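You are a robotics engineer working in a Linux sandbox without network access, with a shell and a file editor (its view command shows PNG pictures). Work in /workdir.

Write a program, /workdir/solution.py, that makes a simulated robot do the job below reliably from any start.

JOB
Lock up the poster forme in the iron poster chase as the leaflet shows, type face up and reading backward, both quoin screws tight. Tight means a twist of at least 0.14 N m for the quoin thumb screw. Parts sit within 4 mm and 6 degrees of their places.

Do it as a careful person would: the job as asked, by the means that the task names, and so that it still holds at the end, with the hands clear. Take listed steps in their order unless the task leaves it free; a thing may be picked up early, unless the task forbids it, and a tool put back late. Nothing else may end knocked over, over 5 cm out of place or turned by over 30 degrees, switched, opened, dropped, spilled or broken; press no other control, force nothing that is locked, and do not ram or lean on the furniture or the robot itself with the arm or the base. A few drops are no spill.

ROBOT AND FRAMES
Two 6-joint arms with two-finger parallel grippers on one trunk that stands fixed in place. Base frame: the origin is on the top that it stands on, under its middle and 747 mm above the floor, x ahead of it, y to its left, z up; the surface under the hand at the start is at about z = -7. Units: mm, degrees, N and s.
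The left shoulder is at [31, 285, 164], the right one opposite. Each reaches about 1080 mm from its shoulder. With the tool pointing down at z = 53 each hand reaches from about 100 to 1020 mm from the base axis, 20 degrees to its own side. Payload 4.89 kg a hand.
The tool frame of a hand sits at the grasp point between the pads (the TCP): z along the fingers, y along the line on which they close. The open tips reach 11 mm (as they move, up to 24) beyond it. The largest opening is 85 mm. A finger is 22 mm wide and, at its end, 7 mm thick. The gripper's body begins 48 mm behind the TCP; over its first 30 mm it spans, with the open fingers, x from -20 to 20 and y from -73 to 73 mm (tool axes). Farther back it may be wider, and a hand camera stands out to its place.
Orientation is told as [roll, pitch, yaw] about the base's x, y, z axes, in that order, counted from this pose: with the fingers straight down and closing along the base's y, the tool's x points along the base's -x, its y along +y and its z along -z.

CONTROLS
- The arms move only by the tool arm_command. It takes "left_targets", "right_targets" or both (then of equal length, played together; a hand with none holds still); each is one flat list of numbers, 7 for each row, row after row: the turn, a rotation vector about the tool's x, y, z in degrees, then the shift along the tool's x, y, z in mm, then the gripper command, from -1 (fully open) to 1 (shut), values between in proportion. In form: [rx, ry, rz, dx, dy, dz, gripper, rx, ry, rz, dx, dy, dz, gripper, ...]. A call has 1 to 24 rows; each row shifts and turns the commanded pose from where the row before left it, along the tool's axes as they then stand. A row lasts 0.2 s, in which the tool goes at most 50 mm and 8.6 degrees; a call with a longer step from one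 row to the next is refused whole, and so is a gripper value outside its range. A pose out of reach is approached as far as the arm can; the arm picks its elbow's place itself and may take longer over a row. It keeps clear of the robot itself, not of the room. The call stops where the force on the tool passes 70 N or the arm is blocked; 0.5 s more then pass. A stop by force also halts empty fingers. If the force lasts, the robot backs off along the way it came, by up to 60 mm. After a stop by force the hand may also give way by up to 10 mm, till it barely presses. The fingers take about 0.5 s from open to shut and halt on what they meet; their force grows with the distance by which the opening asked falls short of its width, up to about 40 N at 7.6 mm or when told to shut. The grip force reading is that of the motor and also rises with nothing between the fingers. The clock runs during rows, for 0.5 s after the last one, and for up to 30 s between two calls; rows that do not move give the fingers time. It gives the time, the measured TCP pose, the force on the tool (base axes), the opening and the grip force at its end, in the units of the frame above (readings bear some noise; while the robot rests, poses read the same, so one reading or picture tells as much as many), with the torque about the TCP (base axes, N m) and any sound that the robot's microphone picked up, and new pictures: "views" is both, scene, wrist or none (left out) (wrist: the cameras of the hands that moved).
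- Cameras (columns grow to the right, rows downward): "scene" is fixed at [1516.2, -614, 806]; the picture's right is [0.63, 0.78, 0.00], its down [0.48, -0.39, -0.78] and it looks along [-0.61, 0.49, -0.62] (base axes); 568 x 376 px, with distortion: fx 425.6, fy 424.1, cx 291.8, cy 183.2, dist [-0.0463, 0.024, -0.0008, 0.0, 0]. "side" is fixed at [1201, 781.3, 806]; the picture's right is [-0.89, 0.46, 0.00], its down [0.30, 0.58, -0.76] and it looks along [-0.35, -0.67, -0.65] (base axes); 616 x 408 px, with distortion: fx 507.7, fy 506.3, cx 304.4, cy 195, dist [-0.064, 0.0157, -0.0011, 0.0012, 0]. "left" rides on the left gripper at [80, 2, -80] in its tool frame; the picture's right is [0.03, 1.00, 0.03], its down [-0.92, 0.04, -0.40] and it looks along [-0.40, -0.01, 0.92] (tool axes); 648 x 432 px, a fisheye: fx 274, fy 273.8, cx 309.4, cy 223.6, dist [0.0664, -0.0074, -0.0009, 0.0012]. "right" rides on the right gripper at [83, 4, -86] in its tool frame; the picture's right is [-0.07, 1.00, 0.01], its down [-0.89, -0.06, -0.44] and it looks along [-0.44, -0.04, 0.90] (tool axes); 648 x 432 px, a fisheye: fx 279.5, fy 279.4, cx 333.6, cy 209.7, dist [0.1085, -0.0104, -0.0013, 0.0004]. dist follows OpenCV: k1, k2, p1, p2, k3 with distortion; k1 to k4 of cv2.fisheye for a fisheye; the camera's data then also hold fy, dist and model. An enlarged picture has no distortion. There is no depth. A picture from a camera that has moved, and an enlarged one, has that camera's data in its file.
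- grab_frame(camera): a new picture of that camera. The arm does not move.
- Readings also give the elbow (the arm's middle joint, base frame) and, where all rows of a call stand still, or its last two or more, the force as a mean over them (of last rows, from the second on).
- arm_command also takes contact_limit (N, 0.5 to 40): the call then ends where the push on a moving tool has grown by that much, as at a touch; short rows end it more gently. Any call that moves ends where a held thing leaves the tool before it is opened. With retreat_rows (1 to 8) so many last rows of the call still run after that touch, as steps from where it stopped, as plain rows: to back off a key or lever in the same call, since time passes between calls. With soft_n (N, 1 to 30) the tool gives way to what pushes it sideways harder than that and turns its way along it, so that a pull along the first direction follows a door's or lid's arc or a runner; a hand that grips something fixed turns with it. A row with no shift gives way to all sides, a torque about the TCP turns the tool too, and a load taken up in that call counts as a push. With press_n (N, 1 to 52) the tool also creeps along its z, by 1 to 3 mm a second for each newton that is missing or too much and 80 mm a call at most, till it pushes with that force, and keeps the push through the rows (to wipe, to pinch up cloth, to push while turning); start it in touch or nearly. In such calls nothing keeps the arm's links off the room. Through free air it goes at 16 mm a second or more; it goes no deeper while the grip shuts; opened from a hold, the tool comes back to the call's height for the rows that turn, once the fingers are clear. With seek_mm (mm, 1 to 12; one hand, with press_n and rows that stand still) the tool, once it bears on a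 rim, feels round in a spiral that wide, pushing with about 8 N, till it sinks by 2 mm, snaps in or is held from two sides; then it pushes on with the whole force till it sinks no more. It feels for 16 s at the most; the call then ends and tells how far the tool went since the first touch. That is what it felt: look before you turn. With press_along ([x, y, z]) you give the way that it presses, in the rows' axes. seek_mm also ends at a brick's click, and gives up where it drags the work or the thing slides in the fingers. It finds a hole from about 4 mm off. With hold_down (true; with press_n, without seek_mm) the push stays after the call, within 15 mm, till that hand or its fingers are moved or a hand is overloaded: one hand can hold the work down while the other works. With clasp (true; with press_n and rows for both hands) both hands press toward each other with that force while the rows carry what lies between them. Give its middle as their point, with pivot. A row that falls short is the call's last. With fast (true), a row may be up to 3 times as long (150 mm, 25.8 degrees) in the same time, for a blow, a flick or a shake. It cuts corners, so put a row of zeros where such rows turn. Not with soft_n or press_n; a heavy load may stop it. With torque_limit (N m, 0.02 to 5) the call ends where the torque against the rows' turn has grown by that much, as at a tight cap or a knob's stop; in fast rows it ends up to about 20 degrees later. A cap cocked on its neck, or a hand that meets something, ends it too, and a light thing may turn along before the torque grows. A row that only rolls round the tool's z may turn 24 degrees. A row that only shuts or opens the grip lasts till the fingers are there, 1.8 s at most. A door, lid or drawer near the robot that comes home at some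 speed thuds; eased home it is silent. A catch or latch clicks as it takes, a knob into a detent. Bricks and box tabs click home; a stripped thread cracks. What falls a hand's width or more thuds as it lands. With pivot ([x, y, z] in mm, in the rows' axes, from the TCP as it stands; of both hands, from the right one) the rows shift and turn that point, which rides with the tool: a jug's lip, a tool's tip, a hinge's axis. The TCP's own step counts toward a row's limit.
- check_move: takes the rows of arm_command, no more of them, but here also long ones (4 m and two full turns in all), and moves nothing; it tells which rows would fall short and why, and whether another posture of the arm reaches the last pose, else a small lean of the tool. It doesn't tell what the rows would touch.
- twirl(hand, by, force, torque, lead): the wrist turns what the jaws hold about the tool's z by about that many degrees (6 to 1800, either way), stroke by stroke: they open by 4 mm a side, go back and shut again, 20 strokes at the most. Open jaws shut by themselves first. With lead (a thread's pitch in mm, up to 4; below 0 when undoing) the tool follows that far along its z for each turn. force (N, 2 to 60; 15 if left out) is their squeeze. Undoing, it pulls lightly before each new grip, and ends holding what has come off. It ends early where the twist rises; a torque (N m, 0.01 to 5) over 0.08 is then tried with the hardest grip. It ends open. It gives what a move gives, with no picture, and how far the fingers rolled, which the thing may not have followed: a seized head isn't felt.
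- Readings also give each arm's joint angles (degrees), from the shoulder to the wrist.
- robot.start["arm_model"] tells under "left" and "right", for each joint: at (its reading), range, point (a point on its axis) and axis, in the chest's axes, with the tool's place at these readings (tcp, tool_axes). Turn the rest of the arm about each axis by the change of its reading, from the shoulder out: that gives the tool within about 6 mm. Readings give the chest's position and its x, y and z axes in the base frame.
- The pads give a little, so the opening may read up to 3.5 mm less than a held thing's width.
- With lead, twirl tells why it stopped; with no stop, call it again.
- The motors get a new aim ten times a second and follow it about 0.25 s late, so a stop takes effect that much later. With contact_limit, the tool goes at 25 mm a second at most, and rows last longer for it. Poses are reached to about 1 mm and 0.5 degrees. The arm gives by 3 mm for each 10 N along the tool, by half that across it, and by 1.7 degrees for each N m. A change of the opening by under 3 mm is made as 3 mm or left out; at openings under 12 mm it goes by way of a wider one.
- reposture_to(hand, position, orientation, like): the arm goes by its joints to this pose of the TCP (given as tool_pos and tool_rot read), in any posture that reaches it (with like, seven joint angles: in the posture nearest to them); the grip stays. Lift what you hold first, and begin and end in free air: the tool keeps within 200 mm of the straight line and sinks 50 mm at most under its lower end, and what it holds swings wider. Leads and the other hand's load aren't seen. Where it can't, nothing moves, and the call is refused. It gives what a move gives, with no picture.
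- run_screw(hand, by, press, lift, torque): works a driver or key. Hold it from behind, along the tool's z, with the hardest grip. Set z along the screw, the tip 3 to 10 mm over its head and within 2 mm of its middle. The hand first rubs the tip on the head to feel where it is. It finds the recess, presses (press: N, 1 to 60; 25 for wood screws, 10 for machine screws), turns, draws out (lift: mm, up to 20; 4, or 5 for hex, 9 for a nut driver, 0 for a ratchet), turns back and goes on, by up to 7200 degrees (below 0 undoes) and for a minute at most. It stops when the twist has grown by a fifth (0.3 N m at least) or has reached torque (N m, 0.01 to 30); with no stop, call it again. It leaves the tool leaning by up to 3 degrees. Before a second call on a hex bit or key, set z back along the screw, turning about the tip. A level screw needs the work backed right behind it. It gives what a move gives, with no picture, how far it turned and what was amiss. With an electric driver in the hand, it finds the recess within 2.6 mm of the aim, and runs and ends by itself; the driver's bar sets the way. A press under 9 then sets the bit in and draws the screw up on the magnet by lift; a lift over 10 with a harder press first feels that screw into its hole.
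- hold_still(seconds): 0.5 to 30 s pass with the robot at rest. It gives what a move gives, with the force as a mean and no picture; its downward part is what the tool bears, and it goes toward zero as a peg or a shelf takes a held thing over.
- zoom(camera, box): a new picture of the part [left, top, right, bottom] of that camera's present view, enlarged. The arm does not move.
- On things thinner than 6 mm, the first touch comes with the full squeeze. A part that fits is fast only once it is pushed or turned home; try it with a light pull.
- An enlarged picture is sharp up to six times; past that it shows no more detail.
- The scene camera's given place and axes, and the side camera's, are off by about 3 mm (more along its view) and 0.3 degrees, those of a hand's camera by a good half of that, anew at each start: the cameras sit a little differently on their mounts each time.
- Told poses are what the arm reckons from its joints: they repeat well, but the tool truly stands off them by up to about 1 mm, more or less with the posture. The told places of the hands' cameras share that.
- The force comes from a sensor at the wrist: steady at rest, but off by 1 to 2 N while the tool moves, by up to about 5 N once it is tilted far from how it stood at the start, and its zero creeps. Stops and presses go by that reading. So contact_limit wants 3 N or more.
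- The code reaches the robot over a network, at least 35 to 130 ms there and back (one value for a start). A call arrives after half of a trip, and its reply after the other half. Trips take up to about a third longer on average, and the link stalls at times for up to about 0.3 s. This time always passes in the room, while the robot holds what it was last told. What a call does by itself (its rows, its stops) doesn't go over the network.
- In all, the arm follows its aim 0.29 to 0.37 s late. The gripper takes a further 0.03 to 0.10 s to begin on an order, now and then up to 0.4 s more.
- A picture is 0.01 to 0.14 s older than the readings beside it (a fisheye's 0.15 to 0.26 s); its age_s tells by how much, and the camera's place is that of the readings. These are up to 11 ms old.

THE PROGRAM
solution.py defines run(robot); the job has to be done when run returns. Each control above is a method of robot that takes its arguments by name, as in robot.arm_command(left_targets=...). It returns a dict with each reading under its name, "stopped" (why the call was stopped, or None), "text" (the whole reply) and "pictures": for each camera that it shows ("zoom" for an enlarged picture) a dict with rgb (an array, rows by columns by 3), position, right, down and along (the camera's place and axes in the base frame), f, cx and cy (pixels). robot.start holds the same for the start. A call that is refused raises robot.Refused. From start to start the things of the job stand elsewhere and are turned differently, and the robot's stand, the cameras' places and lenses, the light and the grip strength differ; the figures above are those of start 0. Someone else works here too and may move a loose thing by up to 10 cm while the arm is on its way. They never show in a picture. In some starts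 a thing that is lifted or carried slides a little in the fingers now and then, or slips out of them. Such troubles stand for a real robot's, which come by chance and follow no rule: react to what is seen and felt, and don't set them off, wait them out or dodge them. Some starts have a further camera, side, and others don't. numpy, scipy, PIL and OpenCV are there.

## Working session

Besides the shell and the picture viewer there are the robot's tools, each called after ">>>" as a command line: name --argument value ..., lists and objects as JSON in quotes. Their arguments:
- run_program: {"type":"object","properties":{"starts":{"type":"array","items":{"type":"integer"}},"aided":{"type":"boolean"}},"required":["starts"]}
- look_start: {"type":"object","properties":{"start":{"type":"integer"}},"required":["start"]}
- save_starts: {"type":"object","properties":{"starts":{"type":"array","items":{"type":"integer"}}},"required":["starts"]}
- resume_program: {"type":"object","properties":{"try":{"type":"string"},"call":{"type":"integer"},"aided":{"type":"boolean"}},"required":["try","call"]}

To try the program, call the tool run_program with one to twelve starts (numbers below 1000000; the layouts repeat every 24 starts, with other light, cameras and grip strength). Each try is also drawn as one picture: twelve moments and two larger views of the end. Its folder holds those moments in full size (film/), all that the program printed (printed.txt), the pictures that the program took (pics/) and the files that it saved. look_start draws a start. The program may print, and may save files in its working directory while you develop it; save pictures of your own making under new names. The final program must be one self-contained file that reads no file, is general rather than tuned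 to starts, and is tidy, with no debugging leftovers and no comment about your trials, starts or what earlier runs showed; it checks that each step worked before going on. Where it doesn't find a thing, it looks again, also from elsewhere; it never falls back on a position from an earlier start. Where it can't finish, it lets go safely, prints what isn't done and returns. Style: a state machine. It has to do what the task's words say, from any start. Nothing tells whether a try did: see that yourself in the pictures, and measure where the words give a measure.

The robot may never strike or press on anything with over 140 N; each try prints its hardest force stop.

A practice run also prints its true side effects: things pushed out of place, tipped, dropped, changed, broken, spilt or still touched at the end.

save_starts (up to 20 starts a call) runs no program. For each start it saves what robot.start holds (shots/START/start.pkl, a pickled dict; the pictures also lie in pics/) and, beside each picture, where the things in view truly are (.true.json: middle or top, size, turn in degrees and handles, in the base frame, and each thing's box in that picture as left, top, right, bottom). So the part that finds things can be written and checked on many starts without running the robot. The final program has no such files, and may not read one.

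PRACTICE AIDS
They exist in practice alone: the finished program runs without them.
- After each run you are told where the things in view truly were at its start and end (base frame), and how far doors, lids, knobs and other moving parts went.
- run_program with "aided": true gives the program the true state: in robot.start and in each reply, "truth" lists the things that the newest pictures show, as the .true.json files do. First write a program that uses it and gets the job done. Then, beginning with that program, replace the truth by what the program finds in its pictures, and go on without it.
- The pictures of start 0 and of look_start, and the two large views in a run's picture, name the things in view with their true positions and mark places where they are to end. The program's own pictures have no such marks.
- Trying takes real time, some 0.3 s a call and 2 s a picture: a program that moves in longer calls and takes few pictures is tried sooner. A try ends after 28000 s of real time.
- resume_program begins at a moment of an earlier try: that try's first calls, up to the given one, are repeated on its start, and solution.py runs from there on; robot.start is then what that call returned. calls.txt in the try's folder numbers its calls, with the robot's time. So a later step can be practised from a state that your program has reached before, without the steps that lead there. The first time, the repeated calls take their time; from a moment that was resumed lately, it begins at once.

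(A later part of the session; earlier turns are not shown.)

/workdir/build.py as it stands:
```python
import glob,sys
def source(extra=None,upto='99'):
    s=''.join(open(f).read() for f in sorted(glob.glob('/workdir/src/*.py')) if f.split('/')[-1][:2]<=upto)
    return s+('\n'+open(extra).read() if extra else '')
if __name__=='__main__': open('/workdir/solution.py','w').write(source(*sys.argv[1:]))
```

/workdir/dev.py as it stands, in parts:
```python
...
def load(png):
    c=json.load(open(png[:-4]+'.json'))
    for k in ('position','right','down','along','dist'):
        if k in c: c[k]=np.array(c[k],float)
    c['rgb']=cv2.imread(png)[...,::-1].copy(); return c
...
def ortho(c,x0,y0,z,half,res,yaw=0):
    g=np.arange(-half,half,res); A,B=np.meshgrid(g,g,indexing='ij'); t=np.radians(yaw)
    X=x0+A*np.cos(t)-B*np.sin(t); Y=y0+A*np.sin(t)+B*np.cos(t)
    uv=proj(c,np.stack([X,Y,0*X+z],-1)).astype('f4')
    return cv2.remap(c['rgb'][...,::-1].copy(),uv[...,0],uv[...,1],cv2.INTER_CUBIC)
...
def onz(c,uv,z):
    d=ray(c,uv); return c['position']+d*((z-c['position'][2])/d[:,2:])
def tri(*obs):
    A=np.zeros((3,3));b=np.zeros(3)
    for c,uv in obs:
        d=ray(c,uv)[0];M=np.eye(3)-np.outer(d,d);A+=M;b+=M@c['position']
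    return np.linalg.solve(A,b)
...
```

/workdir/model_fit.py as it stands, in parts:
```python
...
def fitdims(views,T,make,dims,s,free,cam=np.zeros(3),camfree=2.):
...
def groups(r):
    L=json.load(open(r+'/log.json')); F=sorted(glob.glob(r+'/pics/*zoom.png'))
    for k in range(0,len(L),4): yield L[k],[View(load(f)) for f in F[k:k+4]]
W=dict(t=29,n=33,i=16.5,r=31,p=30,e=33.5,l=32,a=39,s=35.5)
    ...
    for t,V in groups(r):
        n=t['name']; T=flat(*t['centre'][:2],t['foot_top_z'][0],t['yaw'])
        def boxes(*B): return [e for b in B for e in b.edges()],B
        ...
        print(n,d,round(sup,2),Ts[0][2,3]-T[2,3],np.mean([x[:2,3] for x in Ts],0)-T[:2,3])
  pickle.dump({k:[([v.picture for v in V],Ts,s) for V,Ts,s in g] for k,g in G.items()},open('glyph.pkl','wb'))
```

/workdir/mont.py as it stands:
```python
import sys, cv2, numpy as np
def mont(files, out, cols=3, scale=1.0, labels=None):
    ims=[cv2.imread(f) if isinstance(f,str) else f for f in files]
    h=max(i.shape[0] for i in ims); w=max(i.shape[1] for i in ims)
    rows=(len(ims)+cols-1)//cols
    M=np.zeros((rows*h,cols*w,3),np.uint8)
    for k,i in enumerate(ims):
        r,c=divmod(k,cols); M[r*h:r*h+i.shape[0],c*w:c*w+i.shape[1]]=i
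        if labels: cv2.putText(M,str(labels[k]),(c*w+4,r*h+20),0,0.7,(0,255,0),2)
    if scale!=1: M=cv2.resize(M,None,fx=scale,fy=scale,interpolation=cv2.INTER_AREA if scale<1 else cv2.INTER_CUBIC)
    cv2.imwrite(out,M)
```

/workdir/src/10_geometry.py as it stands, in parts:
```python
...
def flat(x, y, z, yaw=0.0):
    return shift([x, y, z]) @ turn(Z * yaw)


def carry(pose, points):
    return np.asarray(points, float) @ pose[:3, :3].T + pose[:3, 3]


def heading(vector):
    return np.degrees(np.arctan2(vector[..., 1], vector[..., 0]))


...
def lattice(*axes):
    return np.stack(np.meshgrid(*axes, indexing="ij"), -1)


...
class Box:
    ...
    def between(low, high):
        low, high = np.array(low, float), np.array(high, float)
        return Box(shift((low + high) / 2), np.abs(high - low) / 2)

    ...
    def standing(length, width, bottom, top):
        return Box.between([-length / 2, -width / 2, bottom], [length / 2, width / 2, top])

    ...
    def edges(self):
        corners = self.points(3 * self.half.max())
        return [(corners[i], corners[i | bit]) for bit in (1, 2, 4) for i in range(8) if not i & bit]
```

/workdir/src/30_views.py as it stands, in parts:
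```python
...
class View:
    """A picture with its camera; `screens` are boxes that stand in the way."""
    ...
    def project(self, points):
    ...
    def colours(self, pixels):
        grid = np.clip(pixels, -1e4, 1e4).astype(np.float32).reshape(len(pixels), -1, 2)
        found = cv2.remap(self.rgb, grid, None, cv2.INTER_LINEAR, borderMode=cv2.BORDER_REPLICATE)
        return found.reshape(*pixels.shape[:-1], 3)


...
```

View /workdir/v/a.png

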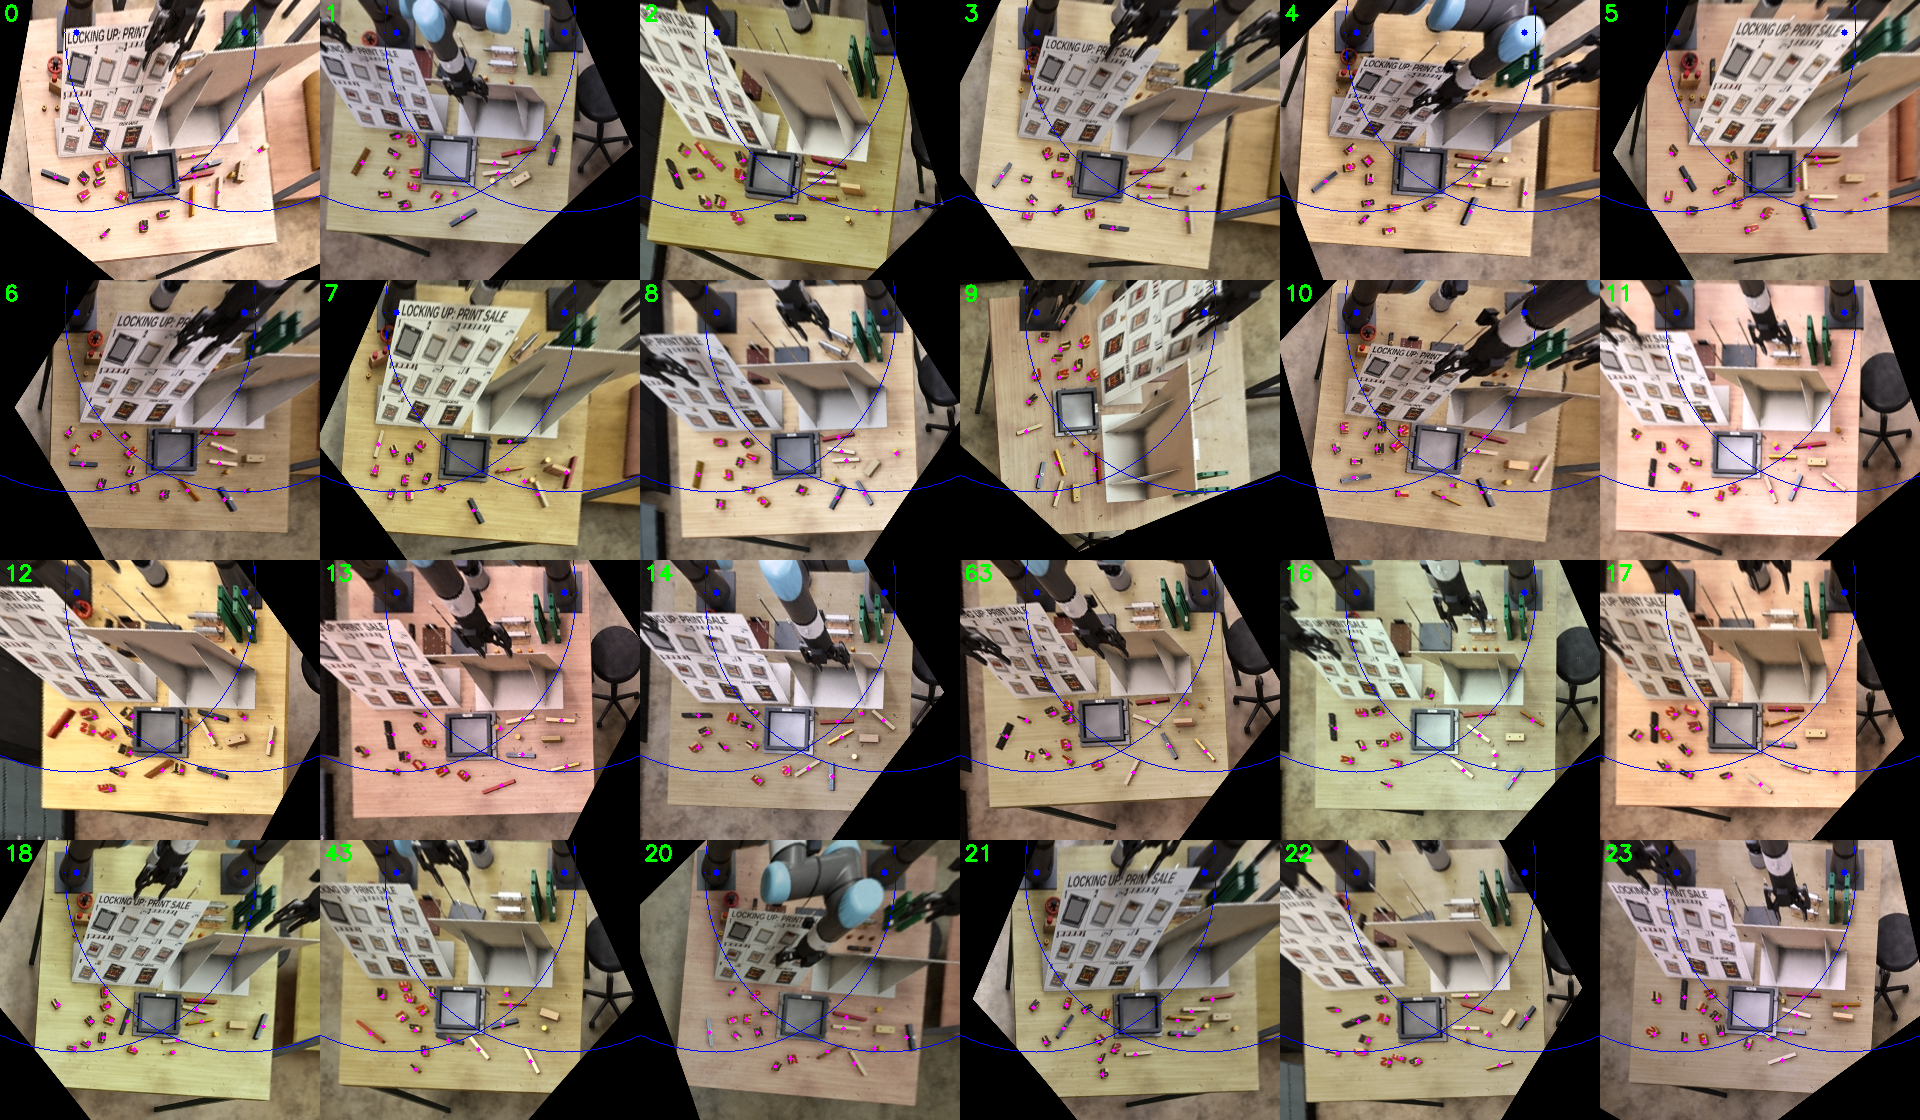

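View /workdir/v/b.png

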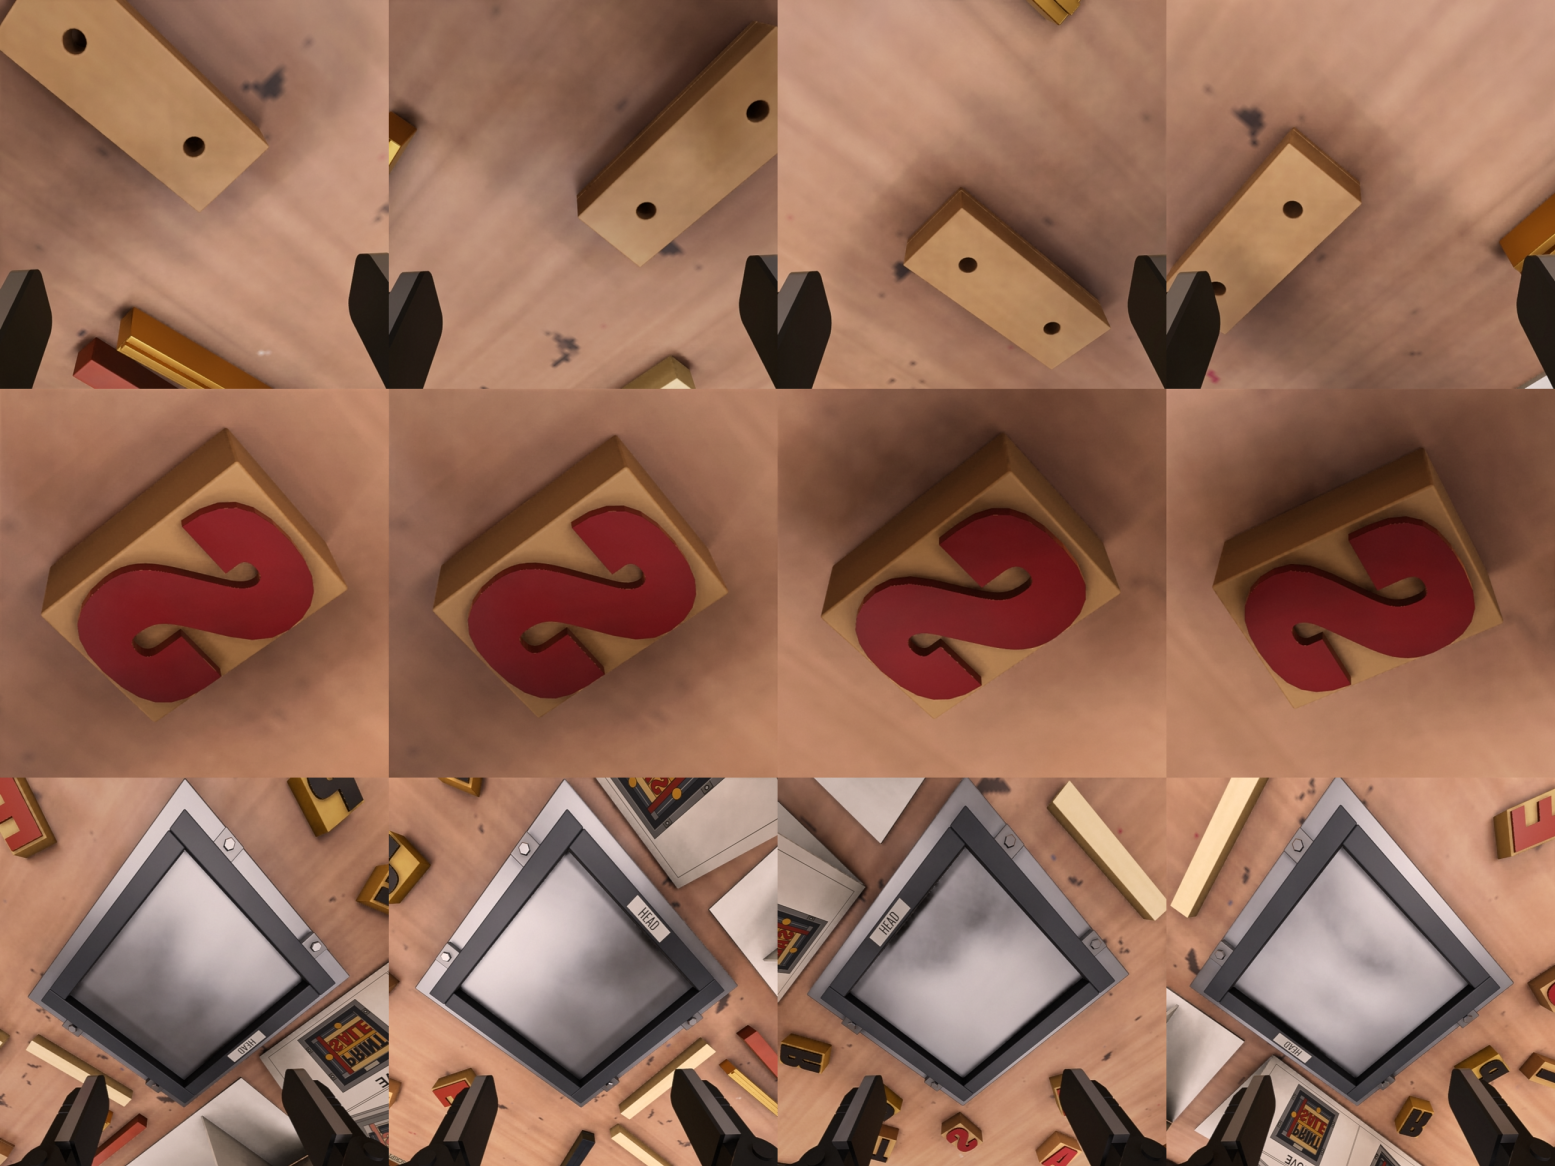

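```bash
cd /workdir && cat > fit2.py <<'EOF'
from model_fit import *
G=list(groups('runs/012_start5')); s=0.961
def rect(a,b,z,ox=0,oy=0):
    P=np.array([[-a/2,-b/2,z],[a/2,-b/2,z],[a/2,b/2,z],[-a/2,b/2,z]])+[ox,oy,0]; return list(zip(P,np.roll(P,-1,0)))
t,V=G[2]
def mk(d):
    a,b,w,h,pa,pb,pt=d
    B=[Box.between([-a/2-w,-b/2-w,0],[-a/2,b/2+w,h]),Box.between([a/2+w,-b/2-w,0],[a/2,b/2+w,h]),Box.between([-a/2,-b/2-w,0],[a/2,-b/2,h]),Box.between([-a/2,b/2+w,0],[a/2,b/2,h]),Box.standing(pa,pb,-pt,0)]
    return rect(a,b,h)+rect(a,b,0)+rect(a+2*w,b+2*w,h)+rect(a+2*w,b+2*w,0)+B[-1].edges(),B
T=flat(782,26.5,9.5,-0.6)
Ts,d,sup=fitdims(V,T,mk,[168.5,179,17.5,16,223,234,12],s,range(7))
print(d,sup,[x[:3,3] for x in Ts])
ims=[]
for v,t in zip(V,Ts):
    im=cv2.resize(v.picture['rgb'][...,::-1].copy(),None,fx=1.5,fy=1.5)
    for a,b in mk(d)[0]:
        for u in np.linspace(0,1,20):
            p=(v.project(carry(t,(a+(b-a)*u)*s))+.5)*1.5-.5; cv2.circle(im,tuple((p*16).astype(int)),12,(0,255,0),-1,cv2.LINE_AA,4)
    ims.append(im)
mont(ims,'v/a.png',2)
ims=[ortho(v.picture,*t[:2,3],t[2,3]+z,130,0.3,heading(t[:,0])) for v,t,z in zip(V,Ts,(15.4,15.4,6,6))]
mont(ims,'v/b.png',2)
t,V=G[1]; T=flat(*t['centre'][:2],t['foot_top_z'][0],t['yaw'])
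Ts,d,sup=fitdims(V,T,lambda d:(Box.standing(d[0],d[1],0,d[2]).edges(),[Box.standing(d[0],d[1],0,d[2])]),[35.5,50,20.4],s,[0,2]); print(d,sup)
g=pickle.load(open('glyph.pkl','rb')); g['s']=[([v.picture for v in V],Ts,s)]; pickle.dump(g,open('glyph.pkl','wb'))
EOF
python fit2.py
```

```text
[173.06 183.78  17.71  15.27 213.14 233.35  12.  ] 0.8825494 [array([780.91,  27.3 ,   7.43]), array([781.97,  26.91,   7.43]), array([781.96,  25.32,   7.43]), array([780.93,  25.56,   7.43])]
[35.6  50.   20.59] 0.6770201
```

View /workdir/v/a.png

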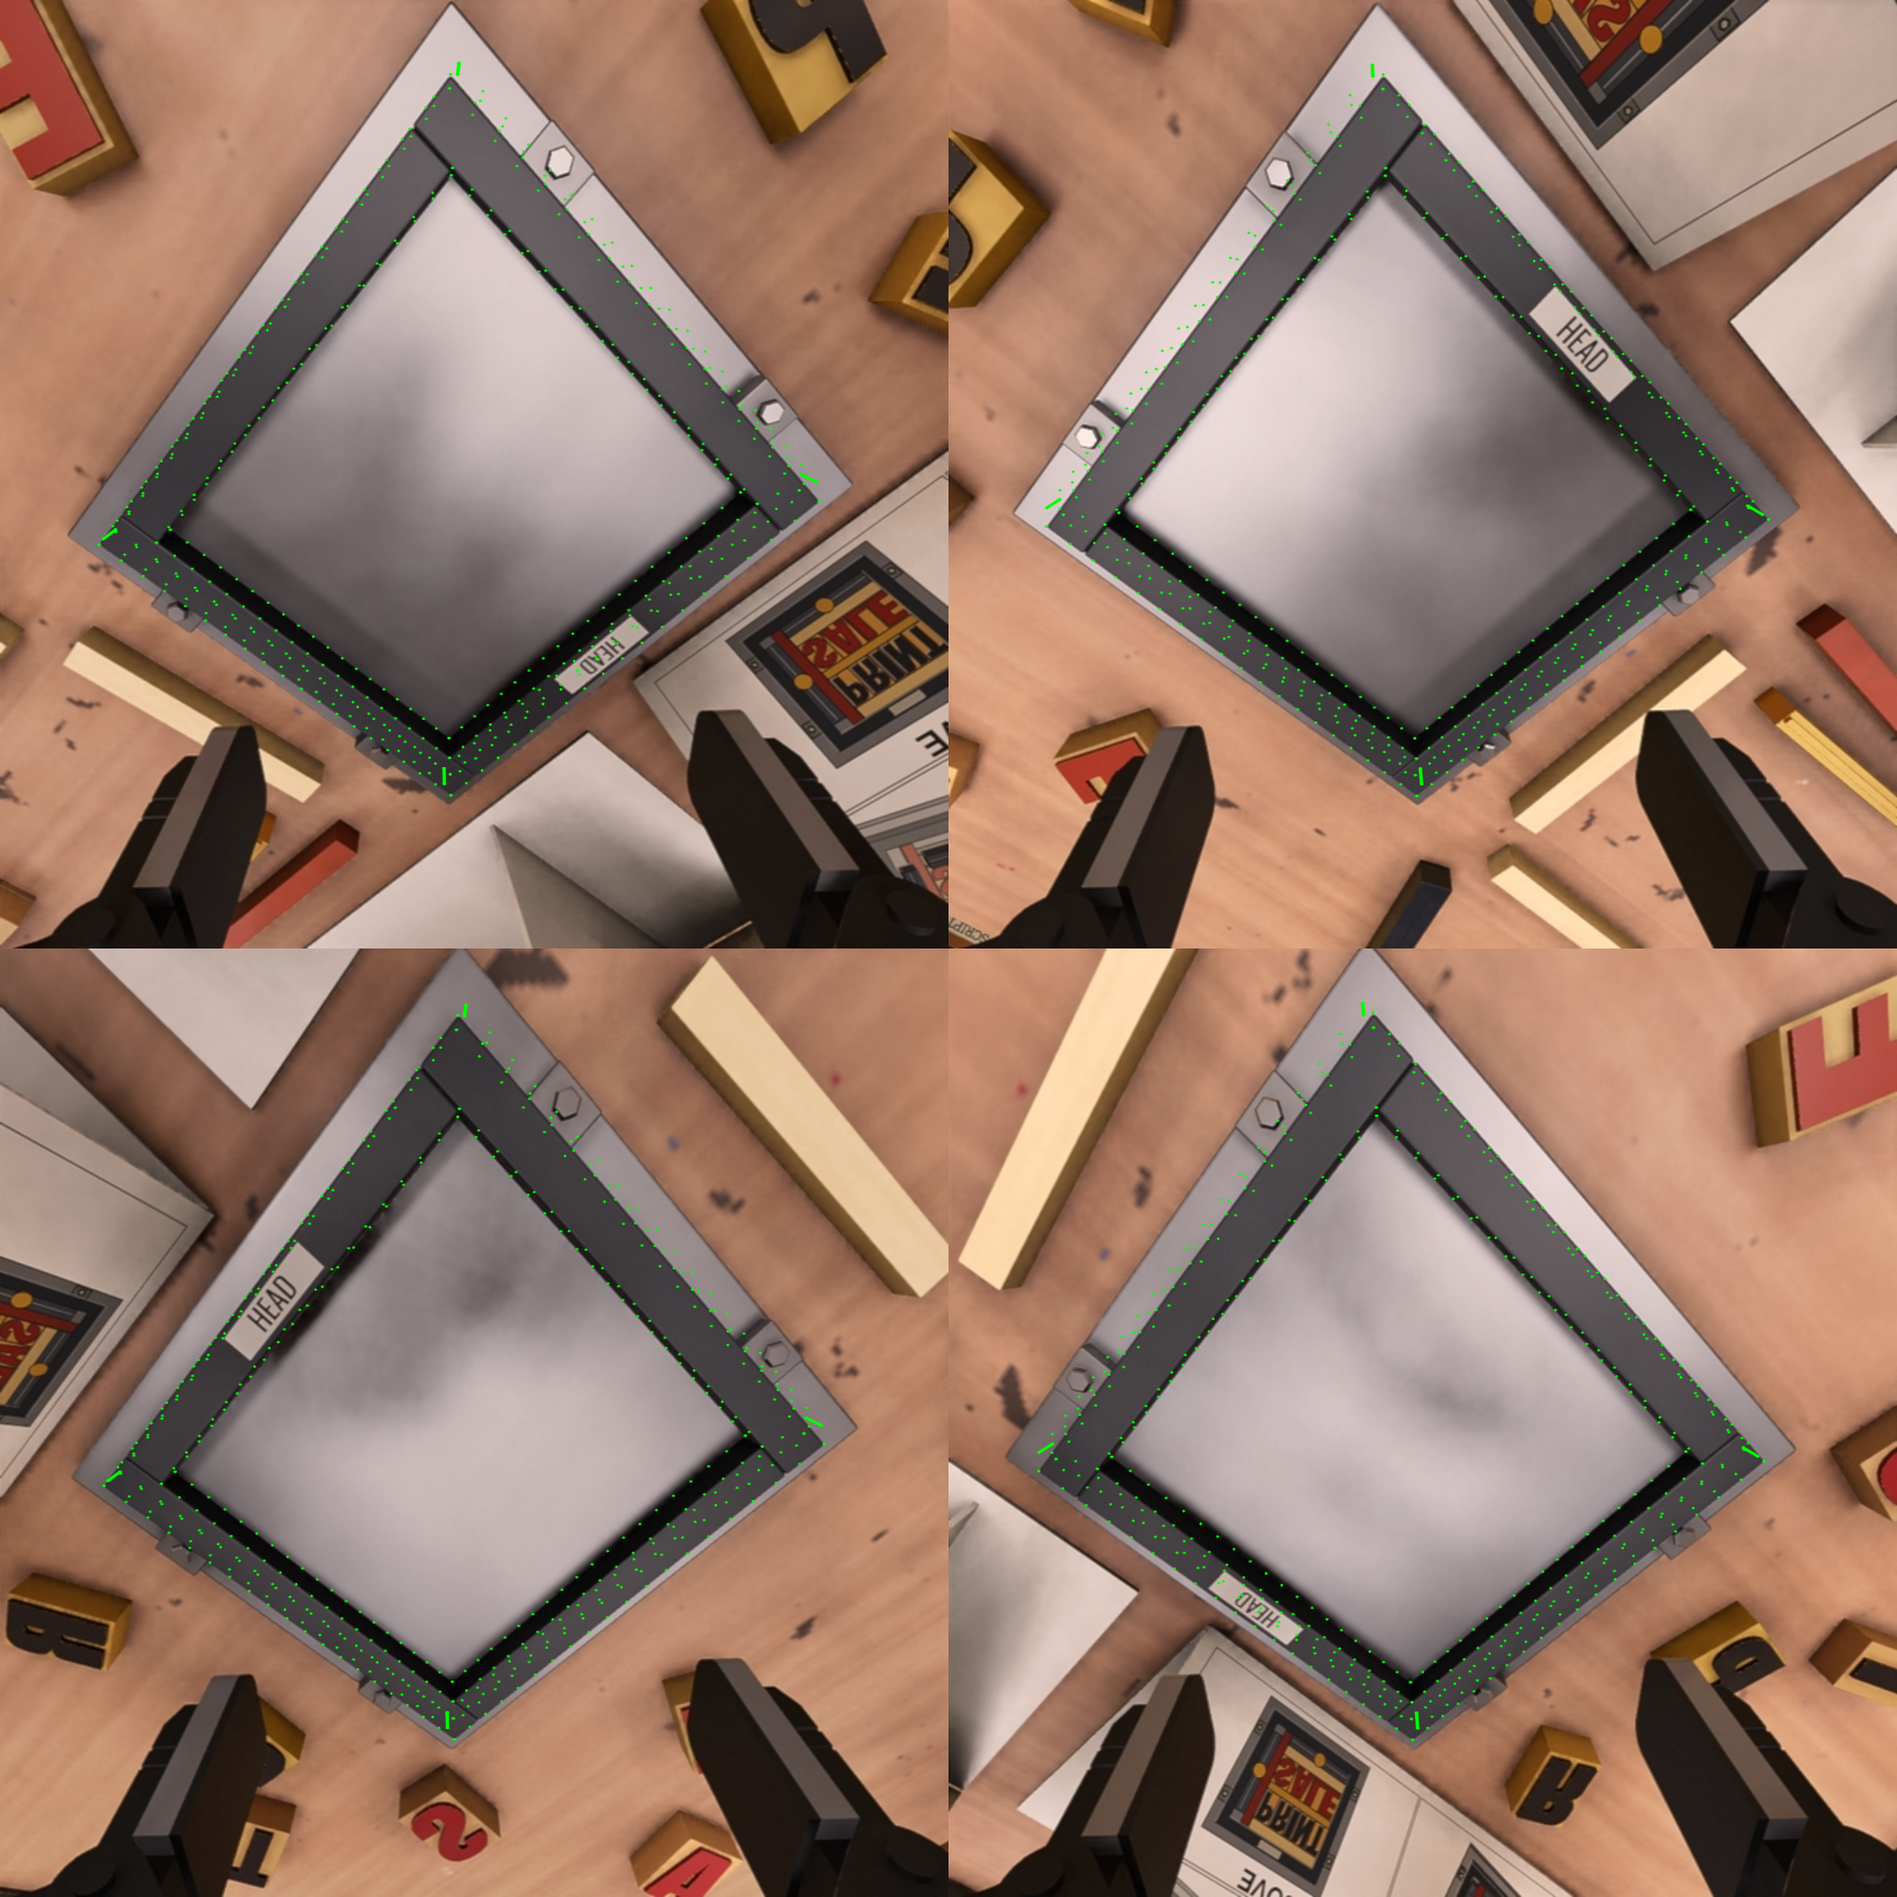

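View /workdir/v/b.png

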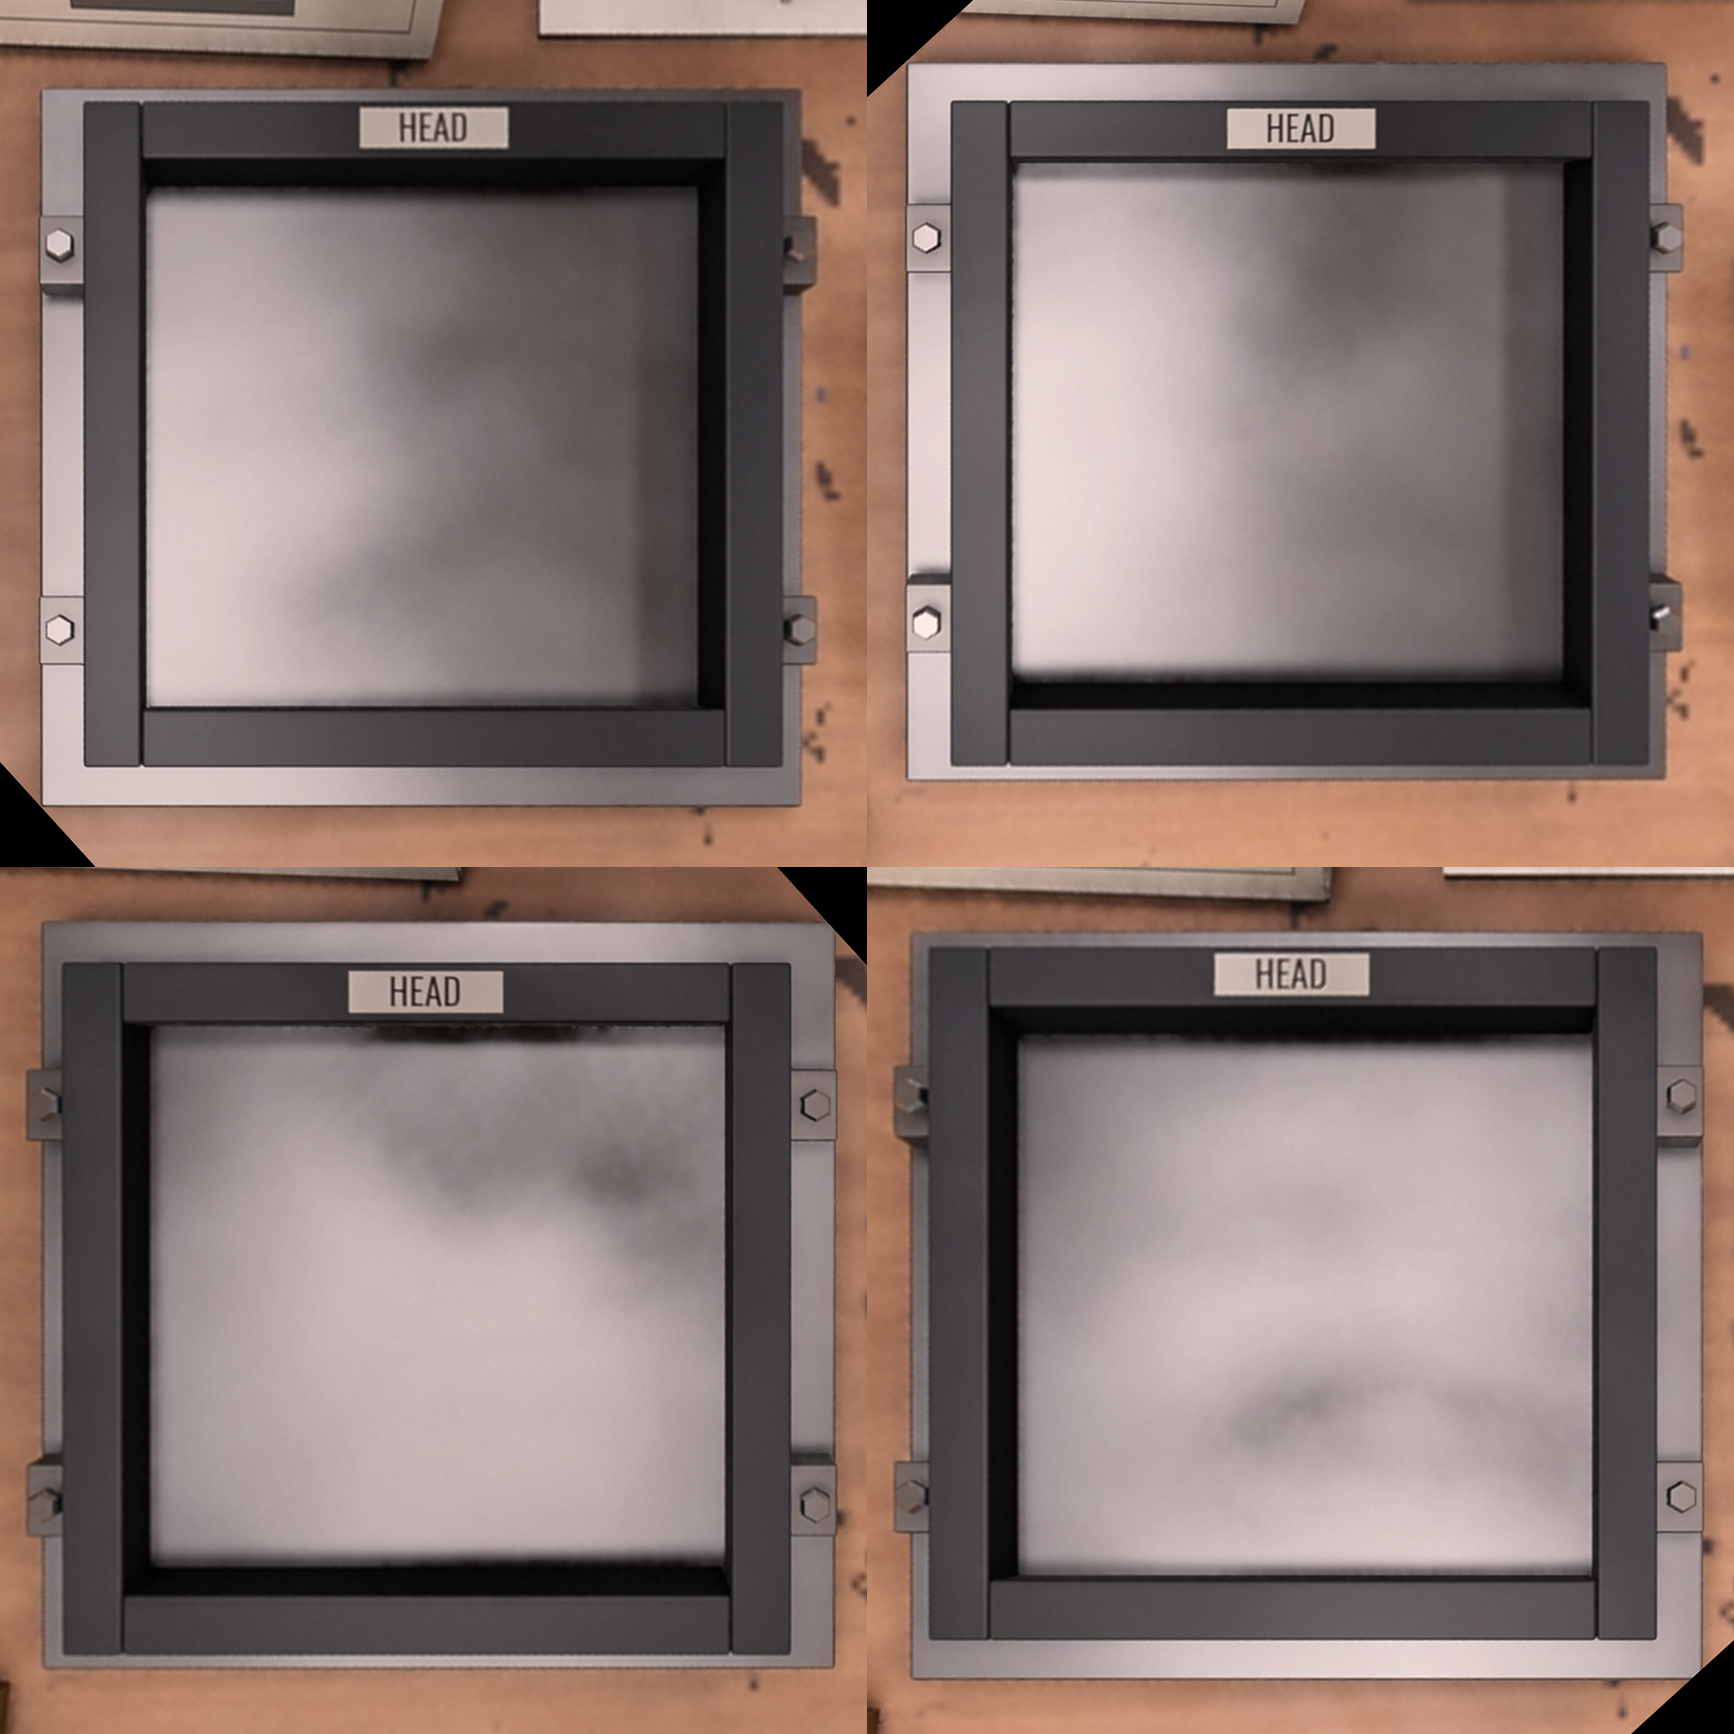

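```bash
cd /workdir && cat > t.py <<'EOF'
from dev import *
for s in sorted(map(int,__import__('os').listdir('shots'))):
    try: d=pickle.load(open(f'shots/{s}/start.pkl','rb'))
    except Exception as e: continue
    P=d['pictures']; print(s,np.array(d['left_tool_pos']).round(),np.array(d['right_tool_pos']).round(),np.array(d['right_tool_rot']).round(),np.array(P['scene']['position']).round(),int(P['scene']['f']),np.array(P['side']['position']).round() if 'side' in P else '')
mont(['shots/5/pics/'+f for f in sorted(__import__('os').listdir('shots/5/pics')) if f.endswith('png')],'v/a.png',2,1.3)
EOF
python t.py; ls shots/5/pics
```

```text
0 [531. 180. 333.] [ 619. -192.  244.] [ 0.  0. -0.] [1516. -614.  806.] 425 [1201.  781.  806.]
1 [640.  95. 289.] [ 484. -387.  335.] [ 0. -0.  0.] [1451.  531. 1275.] 493 [1133. -738. 1004.]
2 [544. 134. 314.] [ 509. -236.  284.] [0. 0. 0.] [1732.  703.  817.] 460 [1185. -963.  652.]
3 [545. 133. 278.] [ 558. -264.  289.] [0. 0. 0.] [1263. -773.  843.] 376 [1325.  489.  843.]
4 [531. 179. 263.] [ 634. -314.  276.] [ 0. -0.  0.] [ 1182. -1051.  1110.] 425 [1596.  577. 1110.]
5 [601. 256. 297.] [ 543. -140.  302.] [0. 0. 0.] [1287. -759.  656.] 392 [1452.  707.  656.]
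6 [530. 186. 342.] [ 613. -198.  290.] [-0.  0.  0.] [1152. -730.  758.] 390 [1387.  525.  758.]
7 [575. 170. 309.] [ 551. -312.  337.] [ 0. -0. -0.] [1346. -733.  760.] 387 [1352.  600.  790.]
8 [486. 280. 261.] [ 662. -222.  265.] [0. 0. 0.] [1401.  864. 1037.] 493 [1294. -641.  814.]
9 [473. -41. 253.] [ 461. -557.  287.] [0. 0. 0.] [1131. -834.  801.] 416 [ 1647. -1245.  1173.]
10 [538. 161. 286.] [ 618. -290.  351.] [0. 0. 0.] [ 957. -771.  866.] 302 [ 1557. -1106.  1362.]
11 [530. 184. 244.] [ 544. -355.  292.] [0. 0. 0.] [1519.  552. 1184.] 465 [1330. -613.  929.]
12 [497. 259. 326.] [ 512. -229.  298.] [0. 0. 0.] [1360. 1116.  843.] 483 [1363. -631. 1276.]
13 [617. 260. 289.] [ 538. -332.  325.] [0. 0. 0.] [1170.  637.  926.] 322 [1996. 1097. 1032.]
14 [650. 279. 277.] [ 590. -307.  326.] [0. 0. 0.] [1196.  572.  982.] 429 [1471. -703.  791.]
16 [580. 284. 326.] [ 608. -285.  249.] [0. 0. 0.] [1253.  554.  982.] 374 [1376. -764. 1248.]
17 [522. 205. 317.] [ 676. -378.  268.] [0. 0. 0.] [1326.  441.  849.] 361 [ 1441. -1262.  1355.]
18 [609. 245. 298.] [ 501. -252.  306.] [0. 0. 0.] [1391. -829. 1140.] 478 [1413.  815. 1140.]
20 [528. 188. 314.] [ 643. -188.  245.] [0. 0. 0.] [ 992. -588.  956.] 316 [1508. -872. 1528.]
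21 [507. 240. 299.] [ 532. -178.  290.] [0. 0. 0.] [1355. -629.  812.] 403 [1358.  690.  843.]
22 [527. 192. 344.] [ 512. -229.  257.] [ 0.  0. -0.] [1285.  675.  775.] 391 [1572. -925.  927.]
23 [573. 225. 275.] [ 521. -207.  328.] [0. 0. 0.] [1320.  411. 1006.] 396 [1134. -606. 1006.]
24 [518. 216. 239.] [ 592. -286.  242.] [ 0.  0. -0.] [1221.  747.  832.] 458 [1471. -624.  832.]
29 [685. 427. 260.] [ 528. -191.  345.] [0. 0. 0.] [1518. -967.  830.] 460 [1423.  830. 1125.]
33 [559. -48. 309.] [ 436. -497.  314.] [-0. -0. -0.] [1221. -683.  811.] 388 [1740. -919. 1297.]
43 [555.  85. 350.] [ 574. -481.  331.] [0. 0. 0.] [1516.  592. 1116.] 432 [1273. -874. 1246.]
53 [467. 310. 334.] [ 540. -150.  331.] [0. 0. 0.] [1384. -656. 1208.] 423 [1209.  694.  830.]
57 [559.  37. 346.] [ 556. -568.  262.] [0. 0. 0.] [1495. -902.  897.] 469 [1972. -544. 1114.]
63 [628. 168. 259.] [ 653. -282.  260.] [ 0. -0.  0.] [1446.  817. 1086.] 493 [1336. -688.  866.]
67 [642.  88. 252.] [ 464. -315.  334.] [0. 0. 0.] [ 1064. -1018.   662.] 375 [1328.  619.  662.]
000_left.json
000_left.png
000_left.true.json
000_right.json
000_right.png
000_right.true.json
000_scene.json
000_scene.png
000_scene.true.json
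000_side.json
000_side.png
000_side.true.json
```

View /workdir/v/a.png

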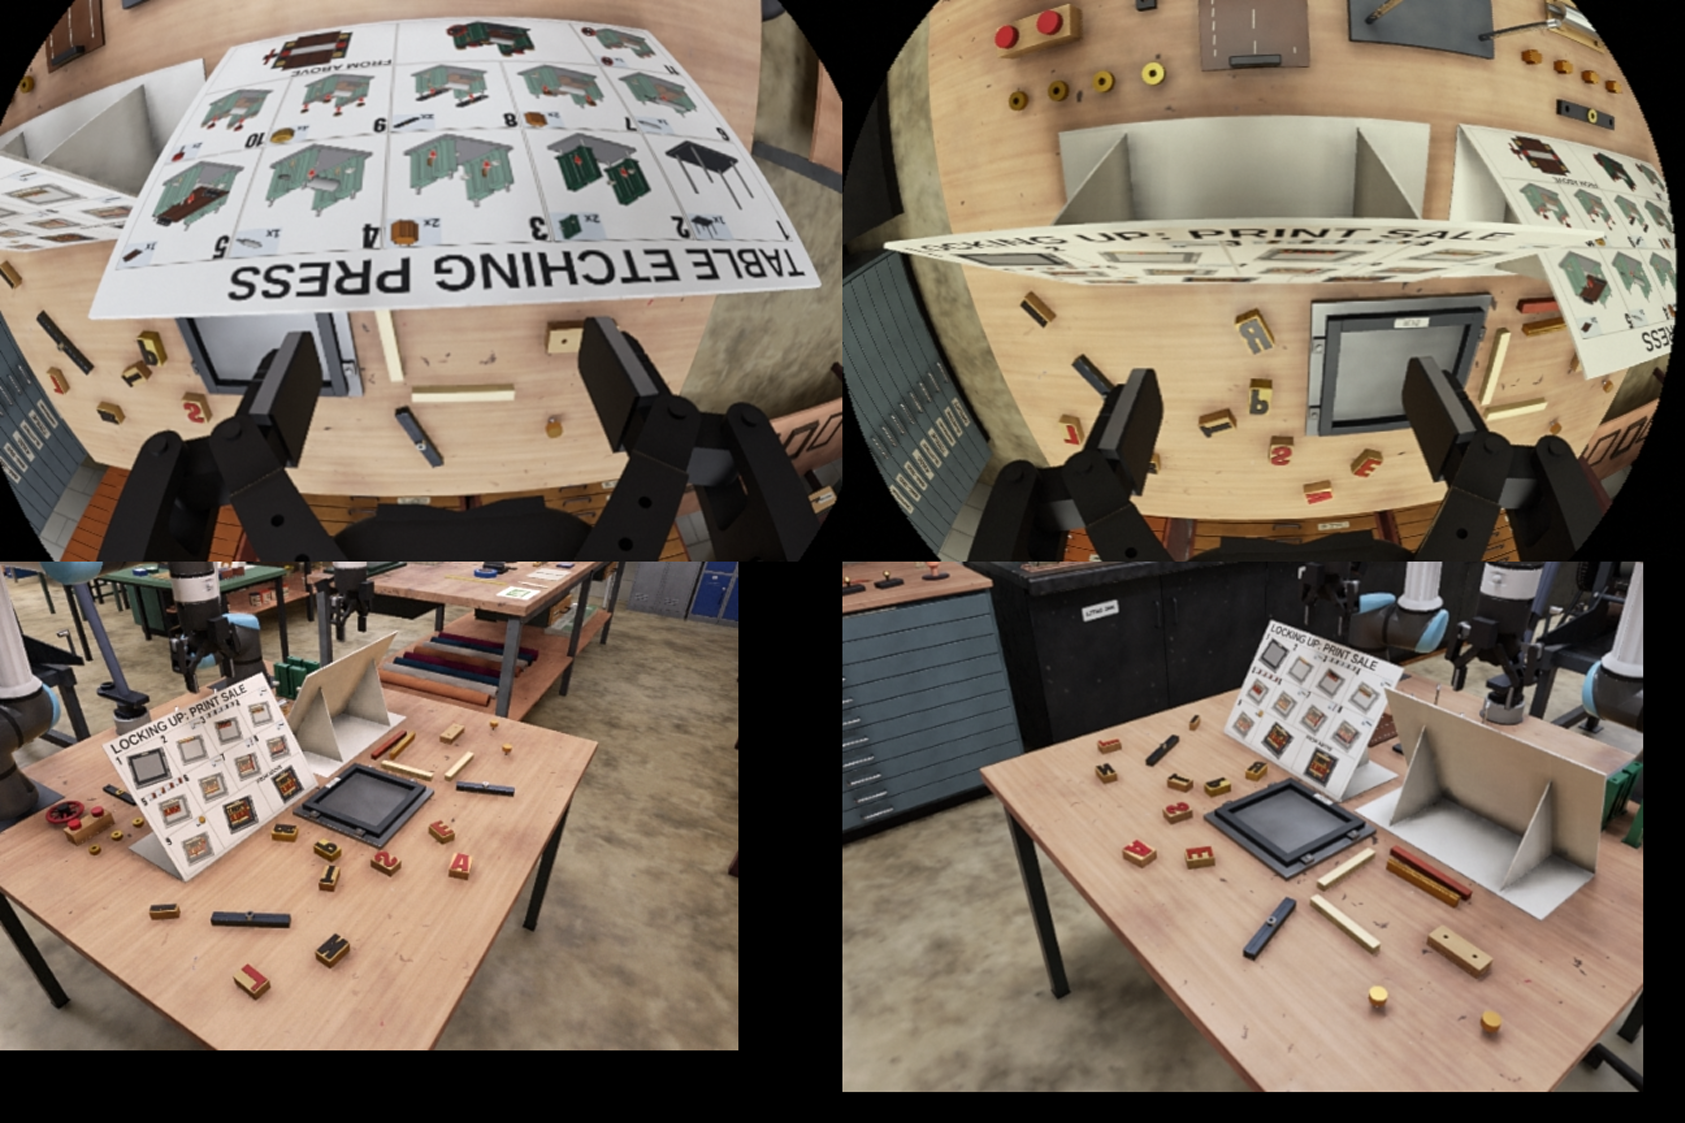

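```bash
cd /workdir && cat > t.py <<'EOF'
from model_fit import *
C={k:load(f'shots/5/pics/000_{k}.png') for k in ('left','right','scene','side')}
O=dict(left=(0,0),right=(648,0),scene=(0,432),side=(648,432))
def T(**k): return tri(*[(C[c],(np.array(uv)+.5)/1.3-.5-O[c]) for c,uv in k.items()])
print(T(scene=(104,741),side=(1270,620),right=(885,245)),T(scene=(265,672),side=(1404,665),right=(1605,232)),T(scene=(186,880),side=(1225,737)),T(scene=(130,847),right=(1060,131)),T(side=(1397,775),right=(1429,124)))
print(T(side=(1383,689),left=(90,318)),T(side=(1609,774),left=(820,287),scene=(398,631)),T(side=(1541,918),scene=(406,719)),onz(C['side'],(np.array([[1348,812],[1595,874]])+.5)/1.3-.5-O['side'],0))
EOF
python t.py
```

```text
[ 494.34 -360.3   253.78] [506.39  34.81 253.56] [ 631.41 -360.79   -3.31] [ 451.32 -358.78    3.15] [465.88  32.34   1.93]
[608.05  67.93 245.61] [607.56 466.2  250.35] [641.13 463.66  -1.83] [[658.1   63.76  -0.  ]
 [462.96 467.38   0.  ]]
```

```bash
cd /workdir && cat > trace.py <<'EOF'
from model_fit import *
g=pickle.load(open('glyph.pkl','rb')); ims=[]; res=0.125; OUT={}
for k,G in g.items():
    best=None
    for P,Ts,s in G:
        a=np.arange(-27,27,res); b=np.arange(-22,22,res)
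        L=lattice(a,b); pts=np.stack([L[...,1],-L[...,0],0*L[...,0]+23.4],-1)*s
        O=[View(p).colours(View(p).project(carry(t,pts))) for p,t in zip(P,Ts)]
        Y_=[(o[...,1]-o[...,2])/(o.mean(-1)+30) for o in O]
        m=np.ones(L.shape[:2],bool)
        inside=(np.abs(L[...,0])<24.8)&(np.abs(L[...,1])<W[k]/2-0.1)
        for y in Y_:
            u=np.clip(y*200+60,0,255).astype('u1'); t=cv2.threshold(u[inside],0,255,cv2.THRESH_OTSU)[0]; m&=u<t
        m&=inside; m=cv2.morphologyEx(m.astype('u1'),cv2.MORPH_OPEN,np.ones((5,5)))
        im=np.mean(O,0)[...,::-1].astype('u1').copy()
        cs=[cv2.approxPolyDP(c,2.6,True) for c in cv2.findContours(m,cv2.RETR_LIST,cv2.CHAIN_APPROX_NONE)[0] if cv2.contourArea(c)>300]
        cv2.drawContours(im,cs,-1,(0,255,0),1); ims.append(im)
        OUT.setdefault(k,[]).append([np.c_[b[c[:,0,0]],-a[c[:,0,1]]] for c in cs])
mont(ims,'v/a.png',6,0.75)
pickle.dump(OUT,open('poly.pkl','wb')); print({k:[[len(c) for c in x] for x in v] for k,v in OUT.items()})
EOF
python trace.py
```

```text
{'p': [[18, 15], [9, 15]], 'r': [[9, 26], [10, 30]], 'i': [[4]], 'n': [[16], [13]], 't': [[11], [10]], 'l': [[17, 78], [6]], 'e': [[26], [16]], 'a': [[8, 9]], 's': [[46]]}
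```

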